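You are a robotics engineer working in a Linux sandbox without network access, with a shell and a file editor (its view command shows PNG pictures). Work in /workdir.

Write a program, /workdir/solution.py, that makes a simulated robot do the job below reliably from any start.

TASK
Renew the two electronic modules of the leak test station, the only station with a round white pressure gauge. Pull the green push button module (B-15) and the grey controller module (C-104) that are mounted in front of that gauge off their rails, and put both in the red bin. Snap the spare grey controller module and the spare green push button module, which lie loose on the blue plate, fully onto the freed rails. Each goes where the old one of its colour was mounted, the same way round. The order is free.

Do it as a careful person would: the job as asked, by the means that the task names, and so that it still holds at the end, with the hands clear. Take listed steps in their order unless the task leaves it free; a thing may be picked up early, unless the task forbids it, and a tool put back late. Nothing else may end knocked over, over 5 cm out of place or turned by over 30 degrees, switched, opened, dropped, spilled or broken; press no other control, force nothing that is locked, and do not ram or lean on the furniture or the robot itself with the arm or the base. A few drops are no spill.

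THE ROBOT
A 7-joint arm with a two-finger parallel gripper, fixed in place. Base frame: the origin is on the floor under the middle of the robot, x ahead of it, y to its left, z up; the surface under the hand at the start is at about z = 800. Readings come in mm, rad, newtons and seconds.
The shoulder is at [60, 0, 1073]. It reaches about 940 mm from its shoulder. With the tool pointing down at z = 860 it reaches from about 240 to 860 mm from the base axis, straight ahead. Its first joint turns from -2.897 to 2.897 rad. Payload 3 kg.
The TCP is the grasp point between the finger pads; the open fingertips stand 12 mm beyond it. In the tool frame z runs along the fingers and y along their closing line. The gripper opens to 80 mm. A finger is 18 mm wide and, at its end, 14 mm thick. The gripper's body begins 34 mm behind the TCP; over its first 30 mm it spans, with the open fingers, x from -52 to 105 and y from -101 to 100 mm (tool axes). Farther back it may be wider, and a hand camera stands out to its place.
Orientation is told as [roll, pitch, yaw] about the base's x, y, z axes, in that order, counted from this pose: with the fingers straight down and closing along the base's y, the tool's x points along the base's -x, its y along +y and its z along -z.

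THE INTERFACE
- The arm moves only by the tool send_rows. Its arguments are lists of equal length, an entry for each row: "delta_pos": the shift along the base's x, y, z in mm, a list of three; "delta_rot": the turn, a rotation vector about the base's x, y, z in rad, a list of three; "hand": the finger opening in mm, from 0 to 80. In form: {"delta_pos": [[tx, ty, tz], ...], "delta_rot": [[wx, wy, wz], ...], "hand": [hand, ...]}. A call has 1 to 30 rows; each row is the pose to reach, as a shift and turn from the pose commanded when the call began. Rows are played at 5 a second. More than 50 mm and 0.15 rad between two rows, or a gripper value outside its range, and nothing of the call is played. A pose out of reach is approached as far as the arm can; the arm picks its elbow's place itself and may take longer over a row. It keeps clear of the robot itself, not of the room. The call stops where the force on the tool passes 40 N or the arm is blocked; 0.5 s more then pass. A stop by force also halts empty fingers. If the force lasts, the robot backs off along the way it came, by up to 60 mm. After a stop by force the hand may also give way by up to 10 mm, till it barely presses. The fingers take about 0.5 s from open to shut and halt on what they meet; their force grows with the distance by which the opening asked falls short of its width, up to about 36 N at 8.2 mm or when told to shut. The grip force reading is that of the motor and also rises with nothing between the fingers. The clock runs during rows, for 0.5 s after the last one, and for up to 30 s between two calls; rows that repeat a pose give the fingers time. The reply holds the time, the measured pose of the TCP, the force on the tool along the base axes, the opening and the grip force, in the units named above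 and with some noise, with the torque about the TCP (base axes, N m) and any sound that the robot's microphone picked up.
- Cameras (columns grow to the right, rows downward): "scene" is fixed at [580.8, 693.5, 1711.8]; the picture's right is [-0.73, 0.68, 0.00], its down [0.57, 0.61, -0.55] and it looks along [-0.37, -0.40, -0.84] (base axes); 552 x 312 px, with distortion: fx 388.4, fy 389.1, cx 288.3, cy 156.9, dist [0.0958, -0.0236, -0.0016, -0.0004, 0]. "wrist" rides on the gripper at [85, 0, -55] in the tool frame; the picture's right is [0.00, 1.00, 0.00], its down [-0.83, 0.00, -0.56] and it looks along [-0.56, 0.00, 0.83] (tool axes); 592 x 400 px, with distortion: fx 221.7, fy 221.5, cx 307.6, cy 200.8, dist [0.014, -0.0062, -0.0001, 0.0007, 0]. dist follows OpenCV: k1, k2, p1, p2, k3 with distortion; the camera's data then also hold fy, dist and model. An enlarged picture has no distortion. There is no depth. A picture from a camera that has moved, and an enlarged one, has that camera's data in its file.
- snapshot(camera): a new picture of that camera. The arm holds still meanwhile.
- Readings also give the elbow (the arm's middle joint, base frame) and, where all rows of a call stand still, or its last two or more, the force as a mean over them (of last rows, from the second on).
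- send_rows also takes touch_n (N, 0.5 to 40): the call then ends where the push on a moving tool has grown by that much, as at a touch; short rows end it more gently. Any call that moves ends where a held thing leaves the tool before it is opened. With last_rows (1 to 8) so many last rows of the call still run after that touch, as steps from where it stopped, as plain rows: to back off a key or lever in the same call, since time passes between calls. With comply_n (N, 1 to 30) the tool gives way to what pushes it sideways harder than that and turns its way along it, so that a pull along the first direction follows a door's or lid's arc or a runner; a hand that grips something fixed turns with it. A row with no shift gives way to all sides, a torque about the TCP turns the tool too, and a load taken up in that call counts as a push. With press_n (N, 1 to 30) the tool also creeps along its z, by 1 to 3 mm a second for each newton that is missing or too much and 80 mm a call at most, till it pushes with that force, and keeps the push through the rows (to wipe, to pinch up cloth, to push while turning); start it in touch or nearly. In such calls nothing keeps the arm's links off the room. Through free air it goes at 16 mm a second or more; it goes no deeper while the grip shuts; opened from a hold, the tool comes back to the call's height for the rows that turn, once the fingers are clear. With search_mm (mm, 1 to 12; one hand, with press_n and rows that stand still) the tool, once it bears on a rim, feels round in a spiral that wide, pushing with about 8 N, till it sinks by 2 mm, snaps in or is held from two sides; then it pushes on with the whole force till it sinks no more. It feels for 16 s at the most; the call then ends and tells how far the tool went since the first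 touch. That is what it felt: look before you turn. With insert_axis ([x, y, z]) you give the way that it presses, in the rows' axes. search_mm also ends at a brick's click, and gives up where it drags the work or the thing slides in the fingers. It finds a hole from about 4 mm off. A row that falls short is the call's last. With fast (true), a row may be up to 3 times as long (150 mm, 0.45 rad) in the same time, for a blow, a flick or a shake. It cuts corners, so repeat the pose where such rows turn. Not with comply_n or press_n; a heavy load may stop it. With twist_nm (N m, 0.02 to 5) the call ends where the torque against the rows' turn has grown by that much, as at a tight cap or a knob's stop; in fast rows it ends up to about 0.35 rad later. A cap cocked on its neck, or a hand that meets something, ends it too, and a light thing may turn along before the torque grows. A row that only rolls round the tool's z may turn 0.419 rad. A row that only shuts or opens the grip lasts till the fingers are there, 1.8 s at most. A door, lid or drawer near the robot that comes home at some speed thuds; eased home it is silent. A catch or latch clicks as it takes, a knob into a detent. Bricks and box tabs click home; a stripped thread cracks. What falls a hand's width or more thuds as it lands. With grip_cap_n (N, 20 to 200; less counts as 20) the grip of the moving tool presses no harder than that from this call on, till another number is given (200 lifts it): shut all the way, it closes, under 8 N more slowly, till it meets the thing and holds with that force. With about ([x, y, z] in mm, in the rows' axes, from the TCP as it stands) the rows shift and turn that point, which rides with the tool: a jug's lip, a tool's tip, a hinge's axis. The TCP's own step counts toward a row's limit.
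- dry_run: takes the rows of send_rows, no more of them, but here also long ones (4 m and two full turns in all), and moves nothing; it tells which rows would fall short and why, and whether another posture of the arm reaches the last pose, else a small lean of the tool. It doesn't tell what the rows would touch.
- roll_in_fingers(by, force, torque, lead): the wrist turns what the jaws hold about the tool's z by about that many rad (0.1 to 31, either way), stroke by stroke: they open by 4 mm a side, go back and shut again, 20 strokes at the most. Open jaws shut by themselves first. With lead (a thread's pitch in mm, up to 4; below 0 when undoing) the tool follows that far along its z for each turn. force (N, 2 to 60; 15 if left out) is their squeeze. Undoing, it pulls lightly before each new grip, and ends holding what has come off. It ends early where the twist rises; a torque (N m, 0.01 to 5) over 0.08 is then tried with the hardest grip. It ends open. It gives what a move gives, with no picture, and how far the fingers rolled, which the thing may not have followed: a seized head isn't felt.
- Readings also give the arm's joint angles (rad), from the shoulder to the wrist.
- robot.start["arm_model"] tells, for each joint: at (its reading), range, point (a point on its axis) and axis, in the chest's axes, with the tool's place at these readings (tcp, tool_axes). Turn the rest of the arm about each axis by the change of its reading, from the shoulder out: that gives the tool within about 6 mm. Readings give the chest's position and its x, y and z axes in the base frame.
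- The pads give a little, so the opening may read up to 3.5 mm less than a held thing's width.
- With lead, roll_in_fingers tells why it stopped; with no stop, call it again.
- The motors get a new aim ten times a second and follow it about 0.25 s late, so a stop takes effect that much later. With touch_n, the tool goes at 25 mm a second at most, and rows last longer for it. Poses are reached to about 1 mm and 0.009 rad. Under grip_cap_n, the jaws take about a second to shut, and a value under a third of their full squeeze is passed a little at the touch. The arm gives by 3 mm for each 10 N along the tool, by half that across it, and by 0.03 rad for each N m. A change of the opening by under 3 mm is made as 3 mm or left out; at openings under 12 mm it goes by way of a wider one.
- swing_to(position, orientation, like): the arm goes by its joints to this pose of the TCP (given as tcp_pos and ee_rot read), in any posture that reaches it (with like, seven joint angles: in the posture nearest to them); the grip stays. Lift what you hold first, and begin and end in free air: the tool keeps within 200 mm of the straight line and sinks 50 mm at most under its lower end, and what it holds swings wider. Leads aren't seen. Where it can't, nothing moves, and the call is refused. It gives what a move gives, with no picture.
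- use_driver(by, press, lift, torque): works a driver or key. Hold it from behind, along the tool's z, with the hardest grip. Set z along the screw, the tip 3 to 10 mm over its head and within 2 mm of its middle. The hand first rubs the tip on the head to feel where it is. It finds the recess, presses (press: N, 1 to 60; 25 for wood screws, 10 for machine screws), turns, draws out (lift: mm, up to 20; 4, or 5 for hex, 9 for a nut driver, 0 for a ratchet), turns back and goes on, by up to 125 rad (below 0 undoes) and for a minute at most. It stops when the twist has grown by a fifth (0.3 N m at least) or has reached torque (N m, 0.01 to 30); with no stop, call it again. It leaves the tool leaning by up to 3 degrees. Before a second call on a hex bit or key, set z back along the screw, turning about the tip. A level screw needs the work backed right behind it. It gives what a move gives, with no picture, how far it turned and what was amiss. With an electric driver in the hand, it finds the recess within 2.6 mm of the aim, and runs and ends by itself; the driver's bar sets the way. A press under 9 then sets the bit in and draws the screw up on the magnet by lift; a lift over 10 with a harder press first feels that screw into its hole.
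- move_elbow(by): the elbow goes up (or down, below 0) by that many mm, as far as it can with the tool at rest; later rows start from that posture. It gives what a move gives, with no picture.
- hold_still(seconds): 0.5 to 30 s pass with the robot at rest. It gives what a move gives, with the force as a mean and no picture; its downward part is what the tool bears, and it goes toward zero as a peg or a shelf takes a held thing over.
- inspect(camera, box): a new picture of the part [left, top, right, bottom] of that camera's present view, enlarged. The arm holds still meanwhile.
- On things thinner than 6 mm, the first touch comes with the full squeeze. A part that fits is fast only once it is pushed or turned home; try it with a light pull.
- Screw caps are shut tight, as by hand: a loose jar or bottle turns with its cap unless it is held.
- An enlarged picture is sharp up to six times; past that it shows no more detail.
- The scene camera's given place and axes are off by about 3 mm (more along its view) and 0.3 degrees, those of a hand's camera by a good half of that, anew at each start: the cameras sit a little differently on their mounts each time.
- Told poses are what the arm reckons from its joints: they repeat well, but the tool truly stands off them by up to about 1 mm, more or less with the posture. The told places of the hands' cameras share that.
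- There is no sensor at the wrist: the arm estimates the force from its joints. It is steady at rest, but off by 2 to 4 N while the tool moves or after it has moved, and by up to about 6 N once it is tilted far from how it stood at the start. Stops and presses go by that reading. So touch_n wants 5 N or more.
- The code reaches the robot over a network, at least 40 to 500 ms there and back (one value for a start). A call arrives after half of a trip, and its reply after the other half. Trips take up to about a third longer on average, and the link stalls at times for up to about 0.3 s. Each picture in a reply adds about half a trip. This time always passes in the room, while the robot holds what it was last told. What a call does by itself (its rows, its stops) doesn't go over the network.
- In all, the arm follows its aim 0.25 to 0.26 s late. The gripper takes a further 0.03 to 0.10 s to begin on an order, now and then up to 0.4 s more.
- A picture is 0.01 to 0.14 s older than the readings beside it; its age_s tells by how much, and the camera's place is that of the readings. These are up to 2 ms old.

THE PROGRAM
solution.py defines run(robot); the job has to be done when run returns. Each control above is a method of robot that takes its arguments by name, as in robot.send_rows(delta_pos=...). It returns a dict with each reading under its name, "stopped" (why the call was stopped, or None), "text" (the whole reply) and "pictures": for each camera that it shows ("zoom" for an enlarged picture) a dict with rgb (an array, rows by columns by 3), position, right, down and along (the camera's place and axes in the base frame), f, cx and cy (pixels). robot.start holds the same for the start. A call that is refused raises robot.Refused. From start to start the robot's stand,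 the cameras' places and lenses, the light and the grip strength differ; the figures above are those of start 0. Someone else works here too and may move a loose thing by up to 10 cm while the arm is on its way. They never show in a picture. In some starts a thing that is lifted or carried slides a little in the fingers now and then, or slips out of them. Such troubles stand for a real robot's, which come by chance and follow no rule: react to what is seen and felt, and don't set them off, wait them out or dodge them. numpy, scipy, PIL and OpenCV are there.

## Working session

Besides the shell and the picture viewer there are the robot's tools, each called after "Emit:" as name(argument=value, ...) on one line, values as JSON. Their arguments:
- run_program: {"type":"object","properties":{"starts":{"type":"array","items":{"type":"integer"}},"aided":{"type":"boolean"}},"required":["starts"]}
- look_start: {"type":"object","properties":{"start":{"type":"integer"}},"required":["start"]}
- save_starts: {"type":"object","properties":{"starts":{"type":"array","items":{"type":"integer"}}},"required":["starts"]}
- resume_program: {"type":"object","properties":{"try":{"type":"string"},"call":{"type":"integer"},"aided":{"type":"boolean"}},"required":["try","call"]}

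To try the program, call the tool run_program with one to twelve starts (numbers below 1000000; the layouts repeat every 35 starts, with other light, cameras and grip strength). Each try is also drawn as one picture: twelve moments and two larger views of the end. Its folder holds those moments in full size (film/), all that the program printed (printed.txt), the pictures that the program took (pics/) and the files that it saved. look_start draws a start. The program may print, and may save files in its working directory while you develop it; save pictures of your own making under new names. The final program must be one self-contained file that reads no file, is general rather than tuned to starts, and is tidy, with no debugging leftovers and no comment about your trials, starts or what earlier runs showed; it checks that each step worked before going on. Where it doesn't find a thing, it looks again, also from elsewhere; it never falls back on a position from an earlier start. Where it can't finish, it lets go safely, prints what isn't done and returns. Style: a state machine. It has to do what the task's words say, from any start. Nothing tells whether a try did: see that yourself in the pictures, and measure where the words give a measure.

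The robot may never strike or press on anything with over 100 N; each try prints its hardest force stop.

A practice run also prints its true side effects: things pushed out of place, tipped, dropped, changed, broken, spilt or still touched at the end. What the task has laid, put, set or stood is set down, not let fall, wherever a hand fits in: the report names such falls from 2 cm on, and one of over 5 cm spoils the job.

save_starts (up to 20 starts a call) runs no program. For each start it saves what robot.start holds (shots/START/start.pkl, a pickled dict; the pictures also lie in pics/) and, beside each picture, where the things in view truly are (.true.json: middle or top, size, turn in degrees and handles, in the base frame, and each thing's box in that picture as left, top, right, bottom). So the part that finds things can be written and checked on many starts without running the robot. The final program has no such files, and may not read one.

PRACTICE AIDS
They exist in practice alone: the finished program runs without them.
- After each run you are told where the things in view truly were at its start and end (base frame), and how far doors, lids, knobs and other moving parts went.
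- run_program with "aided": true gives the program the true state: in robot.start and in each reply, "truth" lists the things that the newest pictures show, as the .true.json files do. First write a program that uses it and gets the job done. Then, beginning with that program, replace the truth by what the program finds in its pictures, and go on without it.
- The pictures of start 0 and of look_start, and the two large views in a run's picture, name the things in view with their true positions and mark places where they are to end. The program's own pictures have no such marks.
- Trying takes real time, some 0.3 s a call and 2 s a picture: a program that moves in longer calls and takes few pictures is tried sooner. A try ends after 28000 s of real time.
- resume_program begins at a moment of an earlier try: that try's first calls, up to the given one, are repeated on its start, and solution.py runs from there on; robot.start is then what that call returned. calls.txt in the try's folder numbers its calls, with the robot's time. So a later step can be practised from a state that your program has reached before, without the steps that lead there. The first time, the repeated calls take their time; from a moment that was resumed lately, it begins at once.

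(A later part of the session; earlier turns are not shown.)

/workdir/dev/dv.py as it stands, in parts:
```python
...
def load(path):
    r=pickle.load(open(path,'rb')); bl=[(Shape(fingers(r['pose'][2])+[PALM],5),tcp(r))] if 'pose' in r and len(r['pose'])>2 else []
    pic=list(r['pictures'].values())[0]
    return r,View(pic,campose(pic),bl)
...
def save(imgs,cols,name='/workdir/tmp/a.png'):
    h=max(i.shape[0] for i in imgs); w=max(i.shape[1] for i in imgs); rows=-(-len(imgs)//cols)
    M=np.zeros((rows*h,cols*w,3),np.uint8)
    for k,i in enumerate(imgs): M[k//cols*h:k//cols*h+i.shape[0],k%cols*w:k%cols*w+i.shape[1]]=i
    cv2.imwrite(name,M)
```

```bash
cd /workdir/dev; cat p5_plan.py; cat build.py; cat x_log.py; cat ed.py; cat off.py
```

```text
# ---------------------------------------------------------------- planning

ACROSS = facing(np.pi / 2)      # the tool's axes on an upright module that is held by its front and back
PAD = 3                         # from the TCP on to the middle of the pads
UPRIGHT = .45                   # the most that a module may lean and still be taken that way
MARGIN = 4                      # room that the hand keeps to other things
RESTS = [turn(np.pi / 2 * axis) for axis in (0 * X, X, -X, Y, -Y, 2 * X)]
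BODY = Shape([PALM] + WRIST + [box(WHITE, (-105, 105), (-105, 105), (-300, -185))], 6)
Pinch = namedtuple('Pinch', 'axis width spots')
Grasp = namedtuple('Grasp', 'cost tool square width')   # tool poses in the module's axes, before and after closing


def yawed(rotations, count):
    return [turn(Z * 2 * np.pi * k / count) @ R for R in rotations for k in range(count)]


def tilt(R):
    """How far a thing with these axes is from standing upright."""
    return np.arccos(np.clip(R[2, 2], -1, 1))


def nearest_rest(R):
    """The way of lying on a face that a thing with these axes is nearest to."""
    return min(RESTS, key=lambda rest: tilt(R @ rest.T))


def lean_of(R):
    return np.pi - tilt(R)


def opening_for(width):
    return min(OPEN, width + 20)


class Kind:
    """One kind of module: its model, how it can be held, and where it is mounted."""

    def __init__(self, name, shape, hold, pinches):
        self.name, self.shape, self.pinches = name, shape, pinches
        self.hold = Pose(ACROSS, hold)      # the tool's pose on the module for mounting
        self.mount = None

    def grasps(self, pose, askew):
        """The ways of taking such a module from above, plainest first; with askew, also with the pads not flat on."""
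        squares = [(-1, self.hold, self.pinches[0].width)] if tilt(pose.R) < UPRIGHT else []
        down = -pose.R[2]
        for pinch in self.pinches:
            if abs(down[pinch.axis]) > .65:
                continue
            for spot, side, lean in itertools.product(pinch.spots, (1, -1), np.linspace(-.96, .96, 13)):
                y = side * np.eye(3)[pinch.axis]
                z = turn(lean * y) @ unit(down - y * (down @ y))
                tool = Pose(np.c_[np.cross(y, z), y, z], spot - PAD * z)
                cost = abs(lean) + level_distance(pose(spot), pose(self.shape.middle)) / 50 + (pinch.width < 50)
                squares.append((cost, tool, pinch.width))
        found = []
        for cost, tool, width in squares:
            x, y, z = tool.R.T
            level = np.clip(-np.arctan2(down @ y, down @ z), -.2, .2)
            found += [Grasp(cost + 4 * abs(roll - level), tool.turned(roll * x, tool(PAD * Z)), tool, width)
                      for roll in ((level, 0, -.18, -.09, .09, .18) if askew else (0,))]
        return sorted(found, key=lambda grasp: grasp.cost)

    def suits(self, grasp):
        """Whether the open fingers pass the module, and nothing but the pads touches it in this grasp."""
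        held, tips = [(self.shape, grasp.square.inv)], Shape(fingers(opening_for(grasp.width)), 4)
        return (clearance(BODY, Pose(), held) > 4
                and clearance(Shape(fingers(grasp.width + 3), 4), Pose(), held) > 0
                and all(clearance(tips, backed(grasp.tool, back), [(self.shape, Pose())]) > 1 for back in (0, 15, 30)))


def kinds():
    return [Kind('push button module', BUTTON_MODULE, (0, -10, 28),
                 [Pinch(0, 71, [(0, y, 23) for y in (-38, -26, -13, 0, 13, 26, 38)]),
                  Pinch(0, 46.5, [(0, -18, -2), (0, 18, -2), (0, -32, -4), (0, 32, -4)]),
                  Pinch(0, 4.8, [(-20.8, 0, -3), (20.8, -18, -3), (20.8, 18, -3)]),
                  Pinch(1, 71.5, [(24, 0, 45), (24, 0, 48)]),
                  Pinch(2, 43.5, [(24, 20, 21.7), (24, -30, 21.7)]),
                  Pinch(2, 33, [(-26.5, 0, 16.5), (-27.5, 36, 16.5), (-27.5, -38, 16.5)])]),
            Kind('controller module', CONTROLLER, (0, 0, 66),
                 [Pinch(0, 64, [(0, y, z) for y in (-19, 0, 19) for z in (12, 45, 63)]),
                  Pinch(1, 69.5, [(x, 0, z) for x in (-16, 0, 16) for z in (21, 42, 63)])])]


class Module:
    """An old module or a spare: where it is, and how far it has got."""

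    def __init__(self, kind, old):
        self.kind, self.shape, self.old = kind, kind.shape, old
        self.name = f'{"old" if old else "spare"} {kind.name}'
        self.pose = None
        self.loose, self.done = not old, False
        self.failed_tools = []      # tool poses in which it could not be gripped or set down

    @property
    def middle(self):
        return self.pose(self.shape.middle)

    def untried(self, tool):
        return not any(tool.near(failed, 12, .3) for failed in self.failed_tools)


def hand_fits(tool, width, obstacles, margin=MARGIN):
    """Whether the open hand can come to this pose along its fingers."""
    tips = Shape(fingers(opening_for(width)), 4)
    return wrist_allows(tool) and all(clearance(shape, backed(tool, back), obstacles) > margin
                                      for back in (0, 30, 70) for shape in (tips, BODY))


def release_poses(shape, in_hand, width, contents):
    """Tool poses, in the bin's axes, from which the load can be let go in it: low and level ones first.

    Places near the low front come first as well, which leaves room for the next thing behind.
    """
    walls = Shape(BIN.parts[1:], 4)
    obstacles = [(walls, Pose()), *contents]
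    tips = Shape(fingers(opening_for(width)), 4)
    choices = []
    for yaw, pitch, roll in itertools.product((0, np.pi), np.arange(6) * .11, np.arange(-3, 4) * .11):
        R = facing(yaw, (roll, pitch, 0))
        tipped = tilt(R @ in_hand.R @ nearest_rest(R @ in_hand.R).T)
        choices += [(tipped + .2 * lean_of(R) + yaw / 100 + lift / 25 + abs(x) / 400 - y / 300,
                     R @ in_hand.R, np.array([x, y, BIN_FLOOR + lift]))
                    for x in np.arange(-18, 19, 9) for y in np.arange(-64, 65, 8) for lift in (0, 10, 20, 35)]
    for _, R, spot in sorted(choices, key=lambda choice: choice[0]):
        pose = shape.stood(R, spot)
        tool = pose @ in_hand.inv
        if all(clearance(part, place.shifted(Z * rise), obstacles) > 4.5
               for rise in (0, 30, 60, 90) for part, place in ((BODY, tool), (tips, tool), (shape, pose))):
            yield tool


def grasp_plan(module, spots, obstacles, can_reach, margin):
    """How to take a loose module, as (grasp, pose to lay it in or None); None if there is no way.

    A spare that the hand cannot take as for mounting is laid down at the spots and taken anew, as seldom as can be.
    """
    kind = module.kind
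    stops = [[kind.shape.stood(kind.mount.R @ R, spot) for spot in spots] for R in yawed(RESTS, 4)]
    suits = cache(kind.suits)

    @cache
    def grasps(pose):
        return kind.grasps(pose, askew=pose is module.pose)

    @cache
    def has_room(pose, tool, width):
        return (module.untried(pose @ tool)
                and hand_fits(pose @ tool, width, obstacles, margin if pose is module.pose else MARGIN + 2))

    @cache
    def in_reach(pose, tool):
        return can_reach(backed(pose @ tool, 90), pose @ tool)

    def steps(pose, layings):
        if not layings:
            return [(grasp, None) for grasp in grasps(pose) if module.old or grasp.tool.near(kind.hold, 3, .06)]
        choices = []
        for grasp, poses in itertools.product(grasps(pose), stops):
            R = poses[0].R
            axes = R @ grasp.square.R
            if axes[2, 2] < -.54 and abs(axes[2, 1]) < .2 and tilt(R) < (layings - .5) * np.pi / 2:
                cost = grasp.cost + lean_of(axes) ** 2 + 3 * abs(R[2, 0]) - .6 * R[:, 0] @ kind.mount.R[:, 0]
                choices += [(cost + .2 * rank, grasp, stop) for rank, stop in enumerate(poses)]
        return [choice[1:] for choice in sorted(choices, key=lambda choice: choice[0])]

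    @cache
    def plan(pose, layings):
        for grasp, stop in steps(pose, layings):
            ends = [(pose, grasp.tool)] + ([(stop, grasp.square)] if stop else [])
            if (all(has_room(*end, grasp.width) for end in ends) and suits(grasp)
                    and (not stop or plan(stop, layings - 1)) and all(in_reach(*end) for end in ends)):
                return grasp, stop
        return None

    return next(filter(None, (plan(module.pose, layings) for layings in range(1 if module.old else 6))), None)
import glob,sys,os
os.chdir('/workdir/dev')
src=''.join(open(f).read() for f in sorted(glob.glob('p[0-9]_*.py'))).rstrip()+'\n'
open('prog.py','w').write(src)
if len(sys.argv)>1:
    tail='' if sys.argv[1]=='final' else ''.join(open(f).read() for f in sys.argv[1:])
    open('/workdir/solution.py','w').write(src+tail)


# ======== development logging (not part of the final program)
import pickle as _pk, time as _tm
np.set_printoptions(linewidth=200, suppress=True, precision=1)
_LOG = []; _JOB = []; _SAVED = {}; RESUME = None
_OUT = open('trace.txt', 'w')
def _p(*a):
    print(*a, file=_OUT, flush=True)
class _Rec:
    def __init__(s, robot):
        s._r = robot; s.start = robot.start; s.Refused = robot.Refused; s.t = 0; s.n = 0; _LOG.append(('start', {}, dict(robot.start)))
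    def __getattr__(s, name):
        def call(**kw):
            s.n += 1
            r = getattr(s._r, name)(**kw); _LOG.append((name, kw, dict(r)))
            if name == 'send_rows':
                s.t = r['time_s']; h = [l for l in r['text'].split('\n') if l.startswith('heard')]
                if r['stopped'] or h or kw.get('touch_n') in (12, 21, 27, 6):
                    _p('    #%d' % s.n, s.t, np.array(r['tcp_pos']), 'F', np.array(r['wrist_force']), 'w', r['gripper_width'], {k: v for k, v in kw.items() if k not in ('delta_pos', 'delta_rot', 'hand')}, (r['stopped'] or '')[:50].replace('the force on the tool changed', 'touch'), h, _JOB[0].module.kind.mount.inv((Pose(Rotation.from_euler('xyz', r['ee_rot']).as_matrix() @ DOWN, r['tcp_pos']) @ _JOB[0].arm.in_hand).p) if _STATES[-1] == 'seat_spare' else '')
            if name == 'swing_to': _p('    #%d swing' % s.n, r['joint angles'], r['time_s'], r['stopped'])
            if name == 'move_elbow': _p('    #%d elbow' % s.n, _LOG[-2][2].get('joint angles', [0] * 3)[2], r['joint angles'][2])
            return r
        return call
def _ps(P):
    return None if P is None else '%s%s' % (P.p, np.degrees(rotation_vector(P.R)))
def _pw(j, P, shape=None):
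    """In the frame of start 2: middle, up axis in the thing's axes, heading."""
    if P is None: return None
    Q = Pose(p=(681, 154, 876)) @ j.bench.inv @ P
    return '%s up%s x%s' % (Q(shape.middle) if shape else Q.p, np.round(10 * Q.R[2]).astype(int), np.round(10 * Q.R[:, 0]).astype(int))
def _enc(P): return None if P is None else (P.R, P.p)
def _dec(t): return None if t is None else Pose(*t)
def _dump(j):
    a = j.arm
    return dict(mods=[(_enc(m.pose), m.loose, m.done, [_enc(t) for t in m.failed_tools], _enc(m.kind.mount)) for m in j.modules], cur=j.module and j.modules.index(j.module), bench=_enc(j.bench), plate=j.plate, bin=_enc(j.bin), cam=_enc(a.camera.pose), opening=a.opening, load=bool(a.load), in_hand=_enc(a.in_hand), lw=a.load_width, lay=_enc(j.lay_at),
                grasp=j.grasp and (j.grasp.cost, _enc(j.grasp.tool), _enc(j.grasp.square), j.grasp.width), todo=dict(a.robot.__dict__.get('todo', {})))
def _restore(j, d):
    a = j.arm
    for m, (p, m.loose, m.done, f, mo) in zip(j.modules, d['mods']): m.pose, m.failed_tools, m.kind.mount = _dec(p), [_dec(t) for t in f], _dec(mo)
    j.module = None if d['cur'] is None else j.modules[d['cur']]; j.bench, j.plate, j.bin, j.lay_at = _dec(d['bench']), d['plate'], _dec(d['bin']), _dec(d['lay'])
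    a.camera.pose, a.calibrated, a.opening, a.in_hand, a.load_width = _dec(d['cam']), True, d['opening'], _dec(d['in_hand']), d['lw']
    a.load = j.module.shape if d['load'] else None
    if d['grasp']: g = d['grasp']; j.grasp = Grasp(g[0], _dec(g[1]), _dec(g[2]), g[3])
def _wrap(cls, name, show):
    f = getattr(cls, name)
    def g(self, *a, **k):
        rb = self.arm.robot if cls is Job else self.robot
        t = _tm.process_time()
        if show is None:
            _p('#%d' % rb.n, rb.t, name, self.module and _key(self.module)); _STATES.append(name); _SAVED[rb.n, name] = _dump(self)
        try: r = f(self, *a, **k)
        except (Dropped, Retry, Stuck) as e:
            if show is None: _p('  !!', repr(e))
            raise
        except Exception:
            import traceback; _p(traceback.format_exc()); raise
        if show: _p('  #%d' % rb.n, name, show(self, a, r), '%.0fs' % (_tm.process_time() - t))
        return r
    g.__name__ = name
    setattr(cls, name, g)
def _key(m): return m.kind.name[0] + 'so'[m.old]
_STATES = ['']
for _n in 'find_station find_loose_things choose_task approach grip back_off lift bin_old check_bin lay_spare seat_spare park_spare check_seat find_lost finish'.split(): _wrap(Job, _n, None)
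_wrap(Job, 'find_gauge', lambda s, a, r: '%s cam %s' % (r, s.arm.camera.pose.p))
_wrap(Job, 'confirm', lambda s, a, r: '%s q%.2f' % (_pw(s, r[0], a[0]) if s.bench else _ps(r[0]), r[1]) + (' seat %s' % s.module.kind.mount.inv(r[0].p) if _STATES[-1] == 'check_seat' else ''))
_wrap(Job, 'examine', lambda s, a, r: '%s -> %s' % (s.bench.inv(a[1]) + [681, 154, 876], _pw(s, r, a[0])))
_wrap(Job, 'plan_grasp', lambda s, a, r: '%s %s' % (_key(s.module), r and ('mounting' if s.grasp.square is s.module.kind.hold else 'w%.0f c%.2f tool %s' % (s.grasp.width, s.grasp.cost, _pw(s, s.grasping(0)))) + (' lay %s' % _pw(s, s.lay_at, s.module.shape) if s.lay_at else '')))
_wrap(Job, 'choose_release', lambda s, a, r: _ps(s.bin.inv @ Pose(r.R @ DOWN, r.p)))
_wrap(Job, 'push_home', lambda s, a, r: '%s %s' % (r, s.module.kind.mount.inv(s.arm.load_pose.p)))
_wrap(Arm, 'see_load', lambda s, a, r: '%s %s' % (r, _ps(Pose(s.in_hand.inv.R @ ACROSS.T, s.in_hand.inv.p))))
def run(robot):
    rec = _Rec(robot)
    try:
        if RESUME:
            folder, n, name = RESUME
            d = _pk.load(open('/workdir/runs/%s/states.pkl' % folder, 'rb'))[n, name]
            rec.n = n; _LOG[:] = _pk.load(open('/workdir/runs/%s/log.pkl' % folder, 'rb'))[:n + 1]
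            rec.start = dict(_LOG[0][2]); job = Job(rec); _restore(job, d); rec.todo = d['todo']
            job.arm.reply = next(r for _, _, r in _LOG[::-1] if 'tcp_pos' in r)
            job.find_station = getattr(job, name)
        else:
            job = Job(rec)
        _JOB.append(job); job.run()
    finally:
        _pk.dump(_LOG, open('log.pkl', 'wb')); _pk.dump(_SAVED, open('states.pkl', 'wb'))
def sub(path, pairs):
    s=open(path).read()
    for a,b in pairs:
        assert s.count(a)==1,(path,a,s.count(a))
        s=s.replace(a,b)
    open(path,'w').write(s)
# offline planning harness: a Job in the frame of start 2 with a dummy arm
from dv import *
class FakeArm:
    load=None
    def can_reach(s,*g): return all(np.linalg.norm(p.p-[60,0,1073])<900 for p in g)
def job(olds=(True,True)):
    j=Job.__new__(Job); j.arm=FakeArm(); j.modules=[Module(k,o) for k in kinds() for o in (True,False)]
    j.bench=Pose(p=(681,154,876)); j.plate=np.array([[296-681,550-681],[-800,377-154]]); j.bin=Pose(p=(425,-180,801))
    for m,p in zip(j.modules,[(692,108,876.2),(450,40,800),(669.7,200,876),(450,180,800)]):
        m.pose=Pose(p=p)
        if m.old: m.kind.mount=m.pose
    j.grasp=j.lay_at=None
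    return j
def pw(P): return '%s z%s y%s'%(P.p.round(0),P.R[:,2].round(2),P.R[:,1].round(2))
def show(j):
    t=time.time()
    try: st=j.choose_task()
    except Stuck as e: print('  STUCK',e,'%.0fs'%(time.time()-t)); return None
    m=j.module
    if st==j.approach: print('  take',m.name,'w',j.grasp.width,'c%.2f'%j.grasp.cost,pw(j.grasping(0)),('lay up%s at %s'%(j.lay_at.R[2].round(1),j.lay_at(m.shape.middle).round(0)) if j.lay_at else ''),'%.0fs'%(time.time()-t))
    return st
```

```bash
cd /workdir; cat dev/p3_vision.py; ls runs/043_start174 runs/043_start170; cat runs/043_start174/printed.txt; head -40 runs/043_start174/calls.txt
```

```text
# ---------------------------------------------------------------- vision

def tone(rgb):
    return np.log(np.float32(rgb) + 12)


class View:
    """A picture without distortion, its camera, and the (shape, pose) pairs that may hide things in it."""

    def __init__(self, picture, pose, blockers=()):
        self.pose, self.blockers = pose, list(blockers)
        self.focus = np.array([picture['f'], picture.get('fy', picture['f'])], float)
        self.centre = np.array([picture['cx'], picture['cy']], float)
        self.rgb = np.ascontiguousarray(picture['rgb'])
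        if 'dist' in picture:
            camera = np.r_[np.c_[np.diag(self.focus), self.centre], [Z]]
            self.rgb = cv2.undistort(self.rgb, camera, np.array(picture['dist'], float))
        self.size = np.array(self.rgb.shape[1::-1])

    def project(self, points):
        local = self.pose.inv(points)
        return local[..., :2] / np.maximum(local[..., 2:], 1) * self.focus + self.centre

    def rays(self, pixels):
        return np.insert((pixels - self.centre) / self.focus, 2, 1, -1) @ self.pose.R.T

    def at_height(self, pixels, z):
        rays = self.rays(pixels)
        return self.pose.p + rays * (z - self.pose.p[2]) / np.minimum(rays[..., 2:], -1e-3)

    def scale(self, points):
        """Millimetres per pixel at these points."""
        return self.pose.inv(points)[..., 2] / self.focus[0]

    def shows(self, points):
        pixels = self.project(points)
        return np.all((pixels > 4) & (pixels < self.size - 5), -1)

    def cast(self, shape, pose, rays):
        return shape.cast(pose.inv(self.pose.p), rays @ pose.R)

    def blocked_at(self, rays):
        return np.min([np.full(len(rays), np.inf)] + [self.cast(*other, rays)[0] for other in self.blockers], 0)


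def visible_edges(shape, pose, view):
    """The edge points in view: their places, their pixels and the edges' normals in the picture."""
    points = pose(shape.points)
    facing = np.einsum('nij,nj->ni', shape.flanks, shape.points - pose.inv(view.pose.p)) < 0
    sharp = np.sum(shape.flanks[:, 0] * shape.flanks[:, 1], 1) < .85
    keep = np.flatnonzero((facing[:, 0] ^ facing[:, 1] | facing[:, 0] & sharp) & view.shows(points))
    rays = points[keep] - view.pose.p
    keep = keep[view.cast(shape, pose, rays)[0] > 1 - .5 / np.linalg.norm(rays, axis=1)]
    pixels = view.project(points[keep])
    along = view.project(points[keep] + .1 * shape.tangents[keep] @ pose.R.T) - pixels
    return points[keep], pixels, along[:, ::-1] * [1, -1] / (np.linalg.norm(along, axis=1)[:, None] + 1e-9)


def match_edges(shape, pose, view, reach):
    """Seeks each model edge across itself; gives its points, their gradients, offsets in mm and weights."""
    points, pixels, normals = visible_edges(shape, pose, view)
    free = view.blocked_at(points - view.pose.p) > 1
    points, pixels, normals = points[free], pixels[free], normals[free]
    if len(points) < 10:
        return np.zeros((0, 3)), np.zeros((0, 3)), np.zeros(0), np.zeros(0)
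    scale = view.scale(points)
    across = .6 * normals / scale[:, None]
    (before, first), (after, second) = (view.cast(shape, pose, view.rays(pixels + side * across))
                                        for side in (-1, 1))
    expected = (tone(shape.colours[second]) - tone(shape.colours[first])) * np.isfinite(before + after)[:, None]
    contrast = np.linalg.norm(expected, axis=1)[:, None]

    pitch = max(reach / 8 / np.median(scale), .5)
    steps = np.arange(-13, 14) * pitch
    image = cv2.GaussianBlur(tone(view.rgb), (0, 0), max(.9 * pitch, .6))
    lines = pixels[:, None] + steps[:, None] * normals[:, None]
    profile = np.mean([cv2.remap(image, np.float32(lines + side * across[:, None, ::-1] * [1, -1]), None,
                                 cv2.INTER_LINEAR, borderMode=cv2.BORDER_REPLICATE) for side in (-1, 0, 1)], 0)
    change = profile[:, 2:] - profile[:, :-2]
    strength = np.where(contrast > .6, np.einsum('nkc,nc->nk', change, expected / (contrast + 1e-9)).clip(0),
                        np.linalg.norm(change, axis=2))
    left, middle, right, steps = strength[:, :-2], strength[:, 1:-1], strength[:, 2:], steps[2:-2]
    merit = (middle >= left) * (middle > right) * np.sqrt(middle) * np.exp(-(steps / (8 * pitch)) ** 2)
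    best = merit.argmax(1)
    a, b, c = (values[np.arange(len(best)), best] for values in (left, middle, right))
    offsets = (steps[best] + pitch * np.clip(.5 * (a - c) / (a - 2 * b + c - 1e-9), -.5, .5)) * scale
    weights = np.clip((b - .03) / .1, 0, 1) * (merit.max(1) > 0)
    local = view.pose.inv(points)
    gradients = np.c_[normals, -np.sum(normals * local[:, :2], 1) / local[:, 2]] @ view.pose.R.T
    return points, gradients, offsets, weights


ANY_WAY = np.eye(6)     # rows of shift and turn that a fit may combine
SHIFTING, STANDING = ANY_WAY[:3], ANY_WAY[[0, 1, 2, 5]]
SEEN, LIKELY, SURE = .52, .62, .72      # shares of matched edges
LEAST_SHOWN = .2                        # with less than this share of its edges in view, a shape's fit counts less


def fit(shape, pose, views, reaches=(4, 2.5, 1.5, 1, 1), freedom=ANY_WAY):
    """Moves the model's edges onto the pictures' edges; gives the pose and the share of edges matched."""
    for reach in reaches:
        about = pose(shape.middle)
        points, gradients, offsets, weights = map(
            np.concatenate, zip(*(match_edges(shape, pose, view, reach) for view in views)))
        if len(points) < 30:
            return pose, 0.
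        J = np.c_[gradients, np.cross(points - about, gradients) / shape.radius] @ freedom.T @ freedom
        misses = offsets
        for width in (1, .7, .5, .35, .3, .3):
            trust = weights / (1 + (misses / (width * reach)) ** 2) ** 2
            step = np.linalg.solve(J.T @ (J * trust[:, None]) + .5 * np.eye(6), J.T @ (offsets * trust))
            misses = offsets - J @ step
        pose = pose.turned(step[3:] / shape.radius, about).shifted(step[:3])
    matched = np.sum(weights * np.exp(-.5 * (misses / (.4 * reach)) ** 2))
    return pose, matched / max(len(points), LEAST_SHOWN * len(shape.points) * len(views))


TILE = 100


def likelihood(image, colour):
    """How likely a surface of this colour gives each pixel's tone, in any shade and with any sheen."""
    total = weights = 0
    for shade, (sheen, share) in itertools.product(np.linspace(-1, 1, 11), ((0, 6), (12, 2), (30, 1), (55, 1))):
        weight = share * np.exp(-.5 * (shade / .45) ** 2)
        miss = image - tone(np.multiply(colour, np.exp(shade)) + sheen)
        total, weights = total + weight * np.exp(-.5 * np.sum(miss ** 2, 2) / .13 ** 2), weights + weight
    return total / weights / (2.5 * .13) ** 3


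class Evidence:
    """Coarse maps of a view that tell how well a shape's colours and edges suit each place."""
    MARGIN = 64

    def __init__(self, shape, view, spots):
        self.shape, self.view = Shape(shape.parts, 2 * shape.spacing), view
        scale, ground = np.median(view.scale(spots)), np.min(spots, 0)[2]
        size = np.round(view.size / max(min(shape.radius / 22, 5) / scale, 1)).astype(int)
        self.cell = view.size / size
        self.area = self.cell.prod() * scale ** 2
        image = tone(cv2.resize(view.rgb, size, interpolation=cv2.INTER_AREA))
        bins = np.int32((image - tone(0)) / .2)
        counts = np.zeros((16, 16, 16))
        np.add.at(counts, tuple(bins.T), 1 / (size.prod() * .2 ** 3))
        common = gaussian_filter(counts, .6)[tuple(bins.T)].T + .02
        suits = {colour: np.log(.2 + .8 * likelihood(image, colour) / common).clip(max=2)
                 for colour in {part.colour for part in shape.parts}}
        maps = [suits[part.colour] for part in shape.parts]
        gy, gx = np.gradient(image, axis=(0, 1))
        energy = np.sum(gx * gx + gy * gy, 2) + .08 ** 2
        maps += [gaussian_filter(np.sum(term, 2) / energy, .6) for term in (gx * gx - gy * gy, 2 * gx * gy)]
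        rays = view.rays(self.pixels(self.grid((0, 0), size)))
        free = (view.blocked_at(rays) * -rays[:, 2] > view.pose.p[2] - ground - 25).reshape(size).T
        self.maps = np.pad(np.float32(maps) * free, [(0, 0)] + [(self.MARGIN, self.MARGIN)] * 2)

    @staticmethod
    def grid(low, high):
        return np.mgrid[low[0]:high[0], low[1]:high[1]].reshape(2, -1).T

    def pixels(self, cells):
        return (cells + .5) * self.cell - .5

    def cells(self, pixels):
        return np.int32(np.floor((pixels + .5) / self.cell))

    def slide(self, pose, span):
        """Slides the shape level by up to span mm to where it suits best; gives the score and the pose."""
        shape, view, middle = self.shape, self.view, pose(self.shape.middle)
        reach = min(int(span / self.cell[0] / view.scale(middle)), self.MARGIN // 2 - 1)
        outline = self.cells(view.project(pose(shape.corners)).clip(-reach * self.cell, view.size + reach * self.cell))
        cells = self.grid(outline.min(0), outline.max(0))
        depth, parts = view.cast(shape, pose, view.rays(self.pixels(cells)))
        cells, parts = cells[np.isfinite(depth)], parts[np.isfinite(depth)]
        _, pixels, normals = visible_edges(shape, pose, view)
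        edges = self.cells(pixels)
        windows = np.lib.stride_tricks.sliding_window_view(self.maps, (2 * reach + 1,) * 2, (1, 2))
        (u, v), (eu, ev) = cells.T + self.MARGIN - reach, edges.T + self.MARGIN - reach
        nx, ny = np.float32(normals.T)
        colour = windows[parts, v, u].sum(0) * self.area
        lines = (np.tensordot(nx * nx - ny * ny, windows[-2, ev, eu], 1)
                 + np.tensordot(2 * nx * ny, windows[-1, ev, eu], 1)) * shape.spacing
        scores = colour / 12 + lines
        shift = np.array(np.unravel_index(scores.argmax(), scores.shape))[::-1] - reach
        return scores.max(), pose.shifted(view.at_height(view.project(middle) + shift * self.cell, middle[2]) - middle)

    def climb(self, pose, axes):
        """Improves a pose by small turns about the given axes and steps along the line of sight."""
        score, pose = self.slide(pose, 30)
        for size in (1, 1, .5):
            for axis in [None, *axes]:
                middle = pose(self.shape.middle)
                trials = [pose.shifted(.04 * step * (self.view.pose.p - middle)) if axis is None
                          else pose.turned(.16 * step * axis, middle) for step in (-size, size)]
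                score, pose = max([(score, pose)] + [self.slide(trial, 15) for trial in trials],
                                  key=lambda trial: trial[0])
        return score, pose


def search(shape, view, spots, rotations, upright):
    """The likeliest poses of a shape that rests within half a tile of one of the spots, best first."""
    def best_poses(trials, most):
        return distinct([pose for _, pose in sorted(trials, key=lambda trial: -trial[0])], alike, most)

    def alike(a, b):
        return np.linalg.norm(a(shape.middle) - b(shape.middle)) < 45 and a.near(b, np.inf, .4)

    spots = [spot for spot in spots if view.shows(spot + Z * shape.middle[2])]
    if not spots:
        return []
    evidence = Evidence(shape, view, spots)
    trials = [evidence.slide(shape.stood(R, spot), .55 * TILE) for spot in spots for R in rotations]
    axes, most = ([Z], 12) if upright else ([Z, X, Y], 40)
    return best_poses([evidence.climb(pose, axes) for pose in best_poses(trials, most)], 20)


DIAL_WIDTH = 39.5
Dial = namedtuple('Dial', 'merit place marked')


def dials(view):
    """Round white patches with a darker hub, best first, placed by their size as if they were the gauge."""
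    pale = view.rgb.min(2)
    cells = np.dstack(np.meshgrid(*[np.linspace(-1.4, 1.4, 57)] * 2))
    ring = np.linalg.norm(cells, axis=2)
    found = []
    for level in range(50, 230, 10):
        for contour in cv2.findContours(np.uint8(pale > level), cv2.RETR_LIST, cv2.CHAIN_APPROX_NONE)[0]:
            if len(contour) < 24:
                continue
            centre, axes, angle = cv2.fitEllipse(contour)
            if not min(axes) > max(8, .5 * max(axes)):
                continue
            stretch = turn(Z * np.radians(angle))[:2, :2] * axes / 2
            rough = np.std(np.linalg.norm((contour[:, 0] - centre) @ np.linalg.inv(stretch).T, axis=1))
            if rough > .07:
                continue
            disc = cv2.remap(pale, np.float32(cells @ stretch.T + centre), None, cv2.INTER_LINEAR)
            disc = disc / max(np.percentile(disc[ring < .85], 75), 1)
            rim, hub = np.median(disc[(ring > 1.15) & (ring < 1.4)]), disc[ring < .2].min()
            rays = view.rays(contour[::1 + len(contour) // 80, 0])
            rays /= np.linalg.norm(rays, axis=1)[:, None]
            distance = DIAL_WIDTH / (np.arccos((rays @ rays.T).min()) + .5 / view.focus[0])
            if rim < .7 and hub < .9 and 200 < distance < 1000:
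                marks = cv2.connectedComponents(np.uint8((disc < .8) & (ring < .8)))[0] - 1
                place = view.pose.p + distance * unit(view.rays(np.array(centre)))
                marked = marks >= 4 and hub < .7 and np.median(disc[ring < .8]) > .85
                found.append(Dial(2 - rim - hub - 10 * rough, place, marked))
    return distinct(sorted(found, key=lambda dial: -dial.merit),
                    lambda a, b: np.linalg.norm(view.project(a.place) - view.project(b.place)) <= 10)


def plate_points(view, z):
    """Points of the largest blue area in the view, taken to lie at height z."""
    red, green, blue = np.moveaxis(tone(cv2.blur(view.rgb, (3, 3))), 2, 0)
    mask = cv2.morphologyEx(np.uint8((blue - red > .8) & (blue - green > .25)), cv2.MORPH_OPEN, np.ones((5, 5)))
    count, labels, stats, _ = cv2.connectedComponentsWithStats(mask)
    if count < 2:
        return np.zeros((0, 3))
    return view.at_height(np.argwhere(labels == 1 + stats[1:, cv2.CC_STAT_AREA].argmax())[:, ::-1], z)


runs/043_start170:
calls.txt
film
film.png
pics
printed.txt
solution.py

runs/043_start174:
calls.txt
film
film.png
pics
printed.txt
solution.py
Giving up: the old push button module was not found in front of the gauge.
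Not done: the old push button module is not in the bin.
Not done: the spare push button module is not on its rail.
Not done: the old controller module is not in the bin.
Not done: the spare controller module is not on its rail.
1 0.8 s send_rows
2 1.6 s send_rows
3 1.7 s snapshot
4 3.3 s snapshot
5 3.5 s inspect
6 4.5 s send_rows
7 5.3 s send_rows
8 5.4 s inspect
9 12.1 s inspect
10 12.5 s inspect
11 12.8 s inspect
12 13.9 s send_rows
13 14.7 s send_rows
14 14.8 s inspect
15 21.8 s inspect
16 22.1 s inspect
17 22.5 s inspect
18 23.5 s send_rows
19 24.3 s send_rows
20 24.4 s inspect
21 32.1 s inspect
22 32.4 s inspect
23 32.8 s inspect
24 34.4 s send_rows
25 35.8 s send_rows
26 36.6 s send_rows
```

```bash
cd /workdir; cat runs/043_start170/printed.txt | head -60; wc -l runs/043_start170/calls.txt; tail -150 runs/043_start170/calls.txt | cut -c1-200
```

```text
The spare push button module slipped out of the fingers.
seat_spare: stopped in row 12: the force on the tool passed its limit at 40 N (the readings are from after the stop); the commanded pose is now the measured one
The spare push button module slipped out of the fingers.
Giving up: approach keeps failing.
Not done: the spare push button module is not on its rail.
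415 runs/043_start170/calls.txt
266 648.4 s send_rows
267 649.5 s send_rows
268 652.9 s send_rows
269 654.1 s send_rows
270 656.0 s send_rows
271 656.2 s inspect
272 659.1 s send_rows
273 662.3 s send_rows
274 662.7 s inspect
275 673.4 s send_rows
276 676.4 s send_rows
277 676.7 s inspect
278 686.2 s send_rows
279 687.5 s send_rows
280 688.7 s send_rows
281 690.7 s send_rows
282 693.0 s send_rows
283 694.6 s send_rows
284 697.6 s send_rows
285 698.2 s dry_run
286 700.6 s send_rows
287 700.9 s inspect
288 704.4 s send_rows
289 704.7 s inspect
290 706.4 s send_rows
291 707.5 s send_rows
292 708.8 s send_rows
293 712.1 s send_rows
294 713.4 s send_rows
295 715.1 s send_rows
296 715.4 s inspect
297 718.3 s send_rows
298 721.5 s send_rows
299 721.8 s inspect
300 732.4 s send_rows
301 735.5 s send_rows
302 735.8 s inspect
303 743.9 s send_rows
304 745.1 s send_rows
305 746.3 s send_rows
306 748.3 s send_rows
307 750.5 s send_rows
308 752.3 s send_rows
309 755.3 s send_rows
310 755.9 s dry_run
311 758.3 s send_rows
312 758.7 s inspect
313 762.2 s send_rows
314 762.5 s inspect
315 764.2 s send_rows
316 765.4 s send_rows
317 766.5 s send_rows
318 770.0 s send_rows
319 771.2 s send_rows
320 773.0 s send_rows
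321 773.3 s inspect
322 776.2 s send_rows
323 779.3 s send_rows
324 780.7 s send_rows
325 781.0 s inspect
326 792.0 s send_rows
327 795.1 s send_rows
328 795.4 s inspect
329 805.8 s send_rows
330 807.0 s send_rows
331 808.2 s send_rows
332 810.3 s send_rows
333 812.0 s send_rows
334 813.8 s send_rows
335 817.0 s send_rows
336 817.6 s dry_run
337 819.9 s send_rows
338 820.1 s inspect
339 823.8 s send_rows
340 824.1 s inspect
341 825.8 s send_rows
342 827.0 s send_rows
343 828.2 s send_rows
344 831.6 s send_rows
345 832.8 s send_rows
346 834.6 s send_rows
347 834.9 s inspect
348 837.8 s send_rows
349 841.0 s send_rows
350 841.2 s inspect
351 843.7 s send_rows
352 846.7 s send_rows
353 847.0 s inspect
354 848.4 s send_rows
355 849.5 s send_rows
356 850.8 s send_rows
357 852.8 s send_rows
358 855.0 s send_rows
359 856.8 s send_rows
360 860.0 s send_rows
361 860.6 s dry_run
362 863.0 s send_rows
363 863.4 s inspect
364 866.9 s send_rows
365 867.2 s inspect
366 868.9 s send_rows
367 870.2 s send_rows
368 871.4 s send_rows
369 874.8 s send_rows
370 876.0 s send_rows
371 877.8 s send_rows
372 878.1 s inspect
373 881.0 s send_rows
374 884.2 s send_rows
375 884.5 s inspect
376 886.9 s send_rows
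377 890.0 s send_rows
378 890.2 s inspect
379 891.7 s send_rows
380 892.9 s send_rows
381 894.2 s send_rows
382 896.2 s send_rows
383 898.2 s send_rows
384 900.0 s send_rows
385 903.0 s send_rows
386 903.6 s dry_run
387 906.0 s send_rows
388 906.3 s inspect
389 909.6 s send_rows
390 909.9 s inspect
391 911.6 s send_rows
392 912.8 s send_rows
393 914.0 s send_rows
394 917.4 s send_rows
395 918.6 s send_rows
396 920.5 s send_rows
397 920.7 s inspect
398 923.6 s send_rows
399 925.2 s send_rows
400 926.8 s send_rows
401 928.6 s send_rows
402 930.7 s send_rows
403 934.5 s send_rows
404 934.8 s inspect
405 937.0 s send_rows
406 937.4 s inspect
407 969.5 s send_rows
408 969.8 s inspect
409 973.5 s send_rows
410 973.8 s inspect
411 1004.2 s dry_run
412 1005.8 s send_rows
413 1007.4 s send_rows
414 1009.2 s send_rows
415 1012.0 s send_rows
```

```bash
cd /workdir; ls runs/043_start170/pics | tail -70 | tr '\n' ' '; cat dev/dv.py; cat runs/043_start170/pics/$(ls runs/043_start170/pics | grep json | tail -8 | head -1)
```

```text
281_zoom.json 281_zoom.png 285_zoom.json 285_zoom.png 288_zoom.json 288_zoom.png 299_zoom.json 299_zoom.png 301_zoom.json 301_zoom.png 308_zoom.json 308_zoom.png 311_zoom.json 311_zoom.png 315_zoom.json 315_zoom.png 325_zoom.json 325_zoom.png 327_zoom.json 327_zoom.png 335_zoom.json 335_zoom.png 338_zoom.json 338_zoom.png 341_zoom.json 341_zoom.png 352_zoom.json 352_zoom.png 354_zoom.json 354_zoom.png 361_zoom.json 361_zoom.png 365_zoom.json 365_zoom.png 369_zoom.json 369_zoom.png 379_zoom.json 379_zoom.png 381_zoom.json 381_zoom.png 389_zoom.json 389_zoom.png 392_zoom.json 392_zoom.png 395_zoom.json 395_zoom.png 405_zoom.json 405_zoom.png 407_zoom.json 407_zoom.png 414_zoom.json 414_zoom.png 418_zoom.json 418_zoom.png 421_zoom.json 421_zoom.png 431_zoom.json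 431_zoom.png 433_zoom.json 433_zoom.png 440_zoom.json 440_zoom.png 448_zoom.json 448_zoom.png 450_zoom.json 450_zoom.png 452_zoom.json 452_zoom.png 454_zoom.json 454_zoom.png import pickle,glob,sys,time,json,os
sys.path.insert(0,'/workdir')
os.system('python3 /workdir/dev/build.py')
from prog import *
from mont import mont
np.set_printoptions(linewidth=200,suppress=True)
NAME={'B':'push button module','C':'controller module','bin':'reject bin'}
S={'B':BUTTON_MODULE,'C':CONTROLLER,'bin':BIN}
def campose(p): return Pose(np.c_[p['right'],p['down'],p['along']],p['position'])
def tcp(r): return Pose(r['pose'][1],r['pose'][0])
def load(path):
    r=pickle.load(open(path,'rb')); bl=[(Shape(fingers(r['pose'][2])+[PALM],5),tcp(r))] if 'pose' in r and len(r['pose'])>2 else []
    pic=list(r['pictures'].values())[0]
    return r,View(pic,campose(pic),bl)
def true_pose(t,k):
    R=turn(Z*np.radians(t['yaw']+(180 if k=='bin' else 90))); c=np.array(t['centre'],float)
    return Pose(R,c-R@{'B':[0,0,24.7],'C':[-2.9,0,40.8],'bin':[0,0,62.3]}[k])
def nearest(r,k,p):
    return min([t for t in r['truth'] if t['name']==NAME[k]],key=lambda t:np.linalg.norm(np.array(t['centre'])-p))
def draw(shape,pose,view,up=1,img=None,col=(255,0,255)):
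    pts,pixels,_=visible_edges(shape,pose,view); pixels=pixels[view.blocked_at(pts-view.pose.p)>1]
    if img is None: img=cv2.resize(view.rgb[:,:,::-1],None,fx=up,fy=up,interpolation=cv2.INTER_CUBIC)
    for u,v in np.round((pixels+.5)*up-.5).astype(int): img[v:v+(2 if up>1 else 1),u:u+(2 if up>1 else 1)]=col
    return img
def err(T,P,sh):
    d=T.inv@P; return (d(sh.middle)-sh.middle).round(1),np.degrees(rotation_vector(d.R)).round(1)
class Replay:
    """Gives an Arm as it stood at call n of a logged run."""
    def __init__(s,run): s.log=pickle.load(open('/workdir/runs/%s/log.pkl'%run,'rb')); s.start=s.log[0][2]
    def reply(s,n): return next(r for nm,kw,r in s.log[n::-1] if 'tcp_pos' in r)
    def pose(s,n):
        r=s.reply(n); return Pose(Rotation.from_euler('xyz',r['ee_rot']).as_matrix()@DOWN,r['tcp_pos'])
    def shift(s):
        if not hasattr(s,'_sh'):
            n=next(i for i,l in enumerate(s.log) if l[0]=='snapshot')
            class R: start=s.start; snapshot=staticmethod(lambda **k:s.log[n][2])
            a=Arm(R); a.reply=s.reply(n); a.calibrate(); s._sh=a.camera.pose
        return s._sh
    def view(s,n,others=()):
        t=s.pose(n); return View(list(s.log[n][2]['pictures'].values())[0],t@s.shift(),[(Shape(fingers(s.reply(n)['gripper_width'])+[PALM],50),t),*others])
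def save(imgs,cols,name='/workdir/tmp/a.png'):
    h=max(i.shape[0] for i in imgs); w=max(i.shape[1] for i in imgs); rows=-(-len(imgs)//cols)
    M=np.zeros((rows*h,cols*w,3),np.uint8)
    for k,i in enumerate(imgs): M[k//cols*h:k//cols*h+i.shape[0],k%cols*w:k%cols*w+i.shape[1]]=i
    cv2.imwrite(name,M)
{"position": [213.5, 407.5, 923.3], "right": [-0.7059, -0.7083, -0.0067], "down": [-0.635, 0.6289, 0.4486], "along": [-0.3136, 0.3209, -0.8937], "f": 300.6, "cx": 299.5, "cy": 129.6, "age_s": 0.034}
```

```bash
cd /workdir/dev; cat > t44.py <<'E'
from dv import *
run='/workdir/runs/043_start170/pics/'
ims=[]
for n in (379,381,389,392,395,405,407,414,418,421,431,433):
    im=cv2.imread(run+'%d_zoom.png'%n); j=json.load(open(run+'%d_zoom.json'%n))
    print(n,j['position'],j['along'],j['f'])
    cv2.putText(im,str(n),(5,20),0,.7,(0,255,255),2); ims.append(im)
save(ims,3)
E
python3 t44.py
```

```text
379 [219.1, 403.3, 978.6] [-0.3948, 0.3963, -0.8289] 459.0
381 [225.4, 404.9, 928.0] [-0.4263, 0.3718, -0.8247] 363.6
389 [226.0, 406.6, 883.5] [-0.4309, 0.3598, -0.8276] 306.9
392 [445.2, 533.9, 1038.1] [-0.4004, 0.3921, -0.8281] 305.8
395 [213.5, 408.5, 924.5] [-0.3184, 0.3132, -0.8947] 301.6
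405 [219.9, 401.9, 973.2] [-0.3995, 0.3951, -0.8272] 459.0
407 [221.4, 402.4, 927.6] [-0.4064, 0.3952, -0.8238] 363.6
414 [220.8, 402.7, 882.5] [-0.4057, 0.3883, -0.8275] 305.8
418 [445.1, 533.5, 1037.4] [-0.3983, 0.3949, -0.8278] 304.8
421 [213.5, 407.5, 923.3] [-0.3136, 0.3209, -0.8937] 300.6
431 [219.7, 403.1, 973.3] [-0.3941, 0.3972, -0.8288] 459.0
433 [220.3, 402.8, 928.7] [-0.4009, 0.3974, -0.8254] 365.3
```

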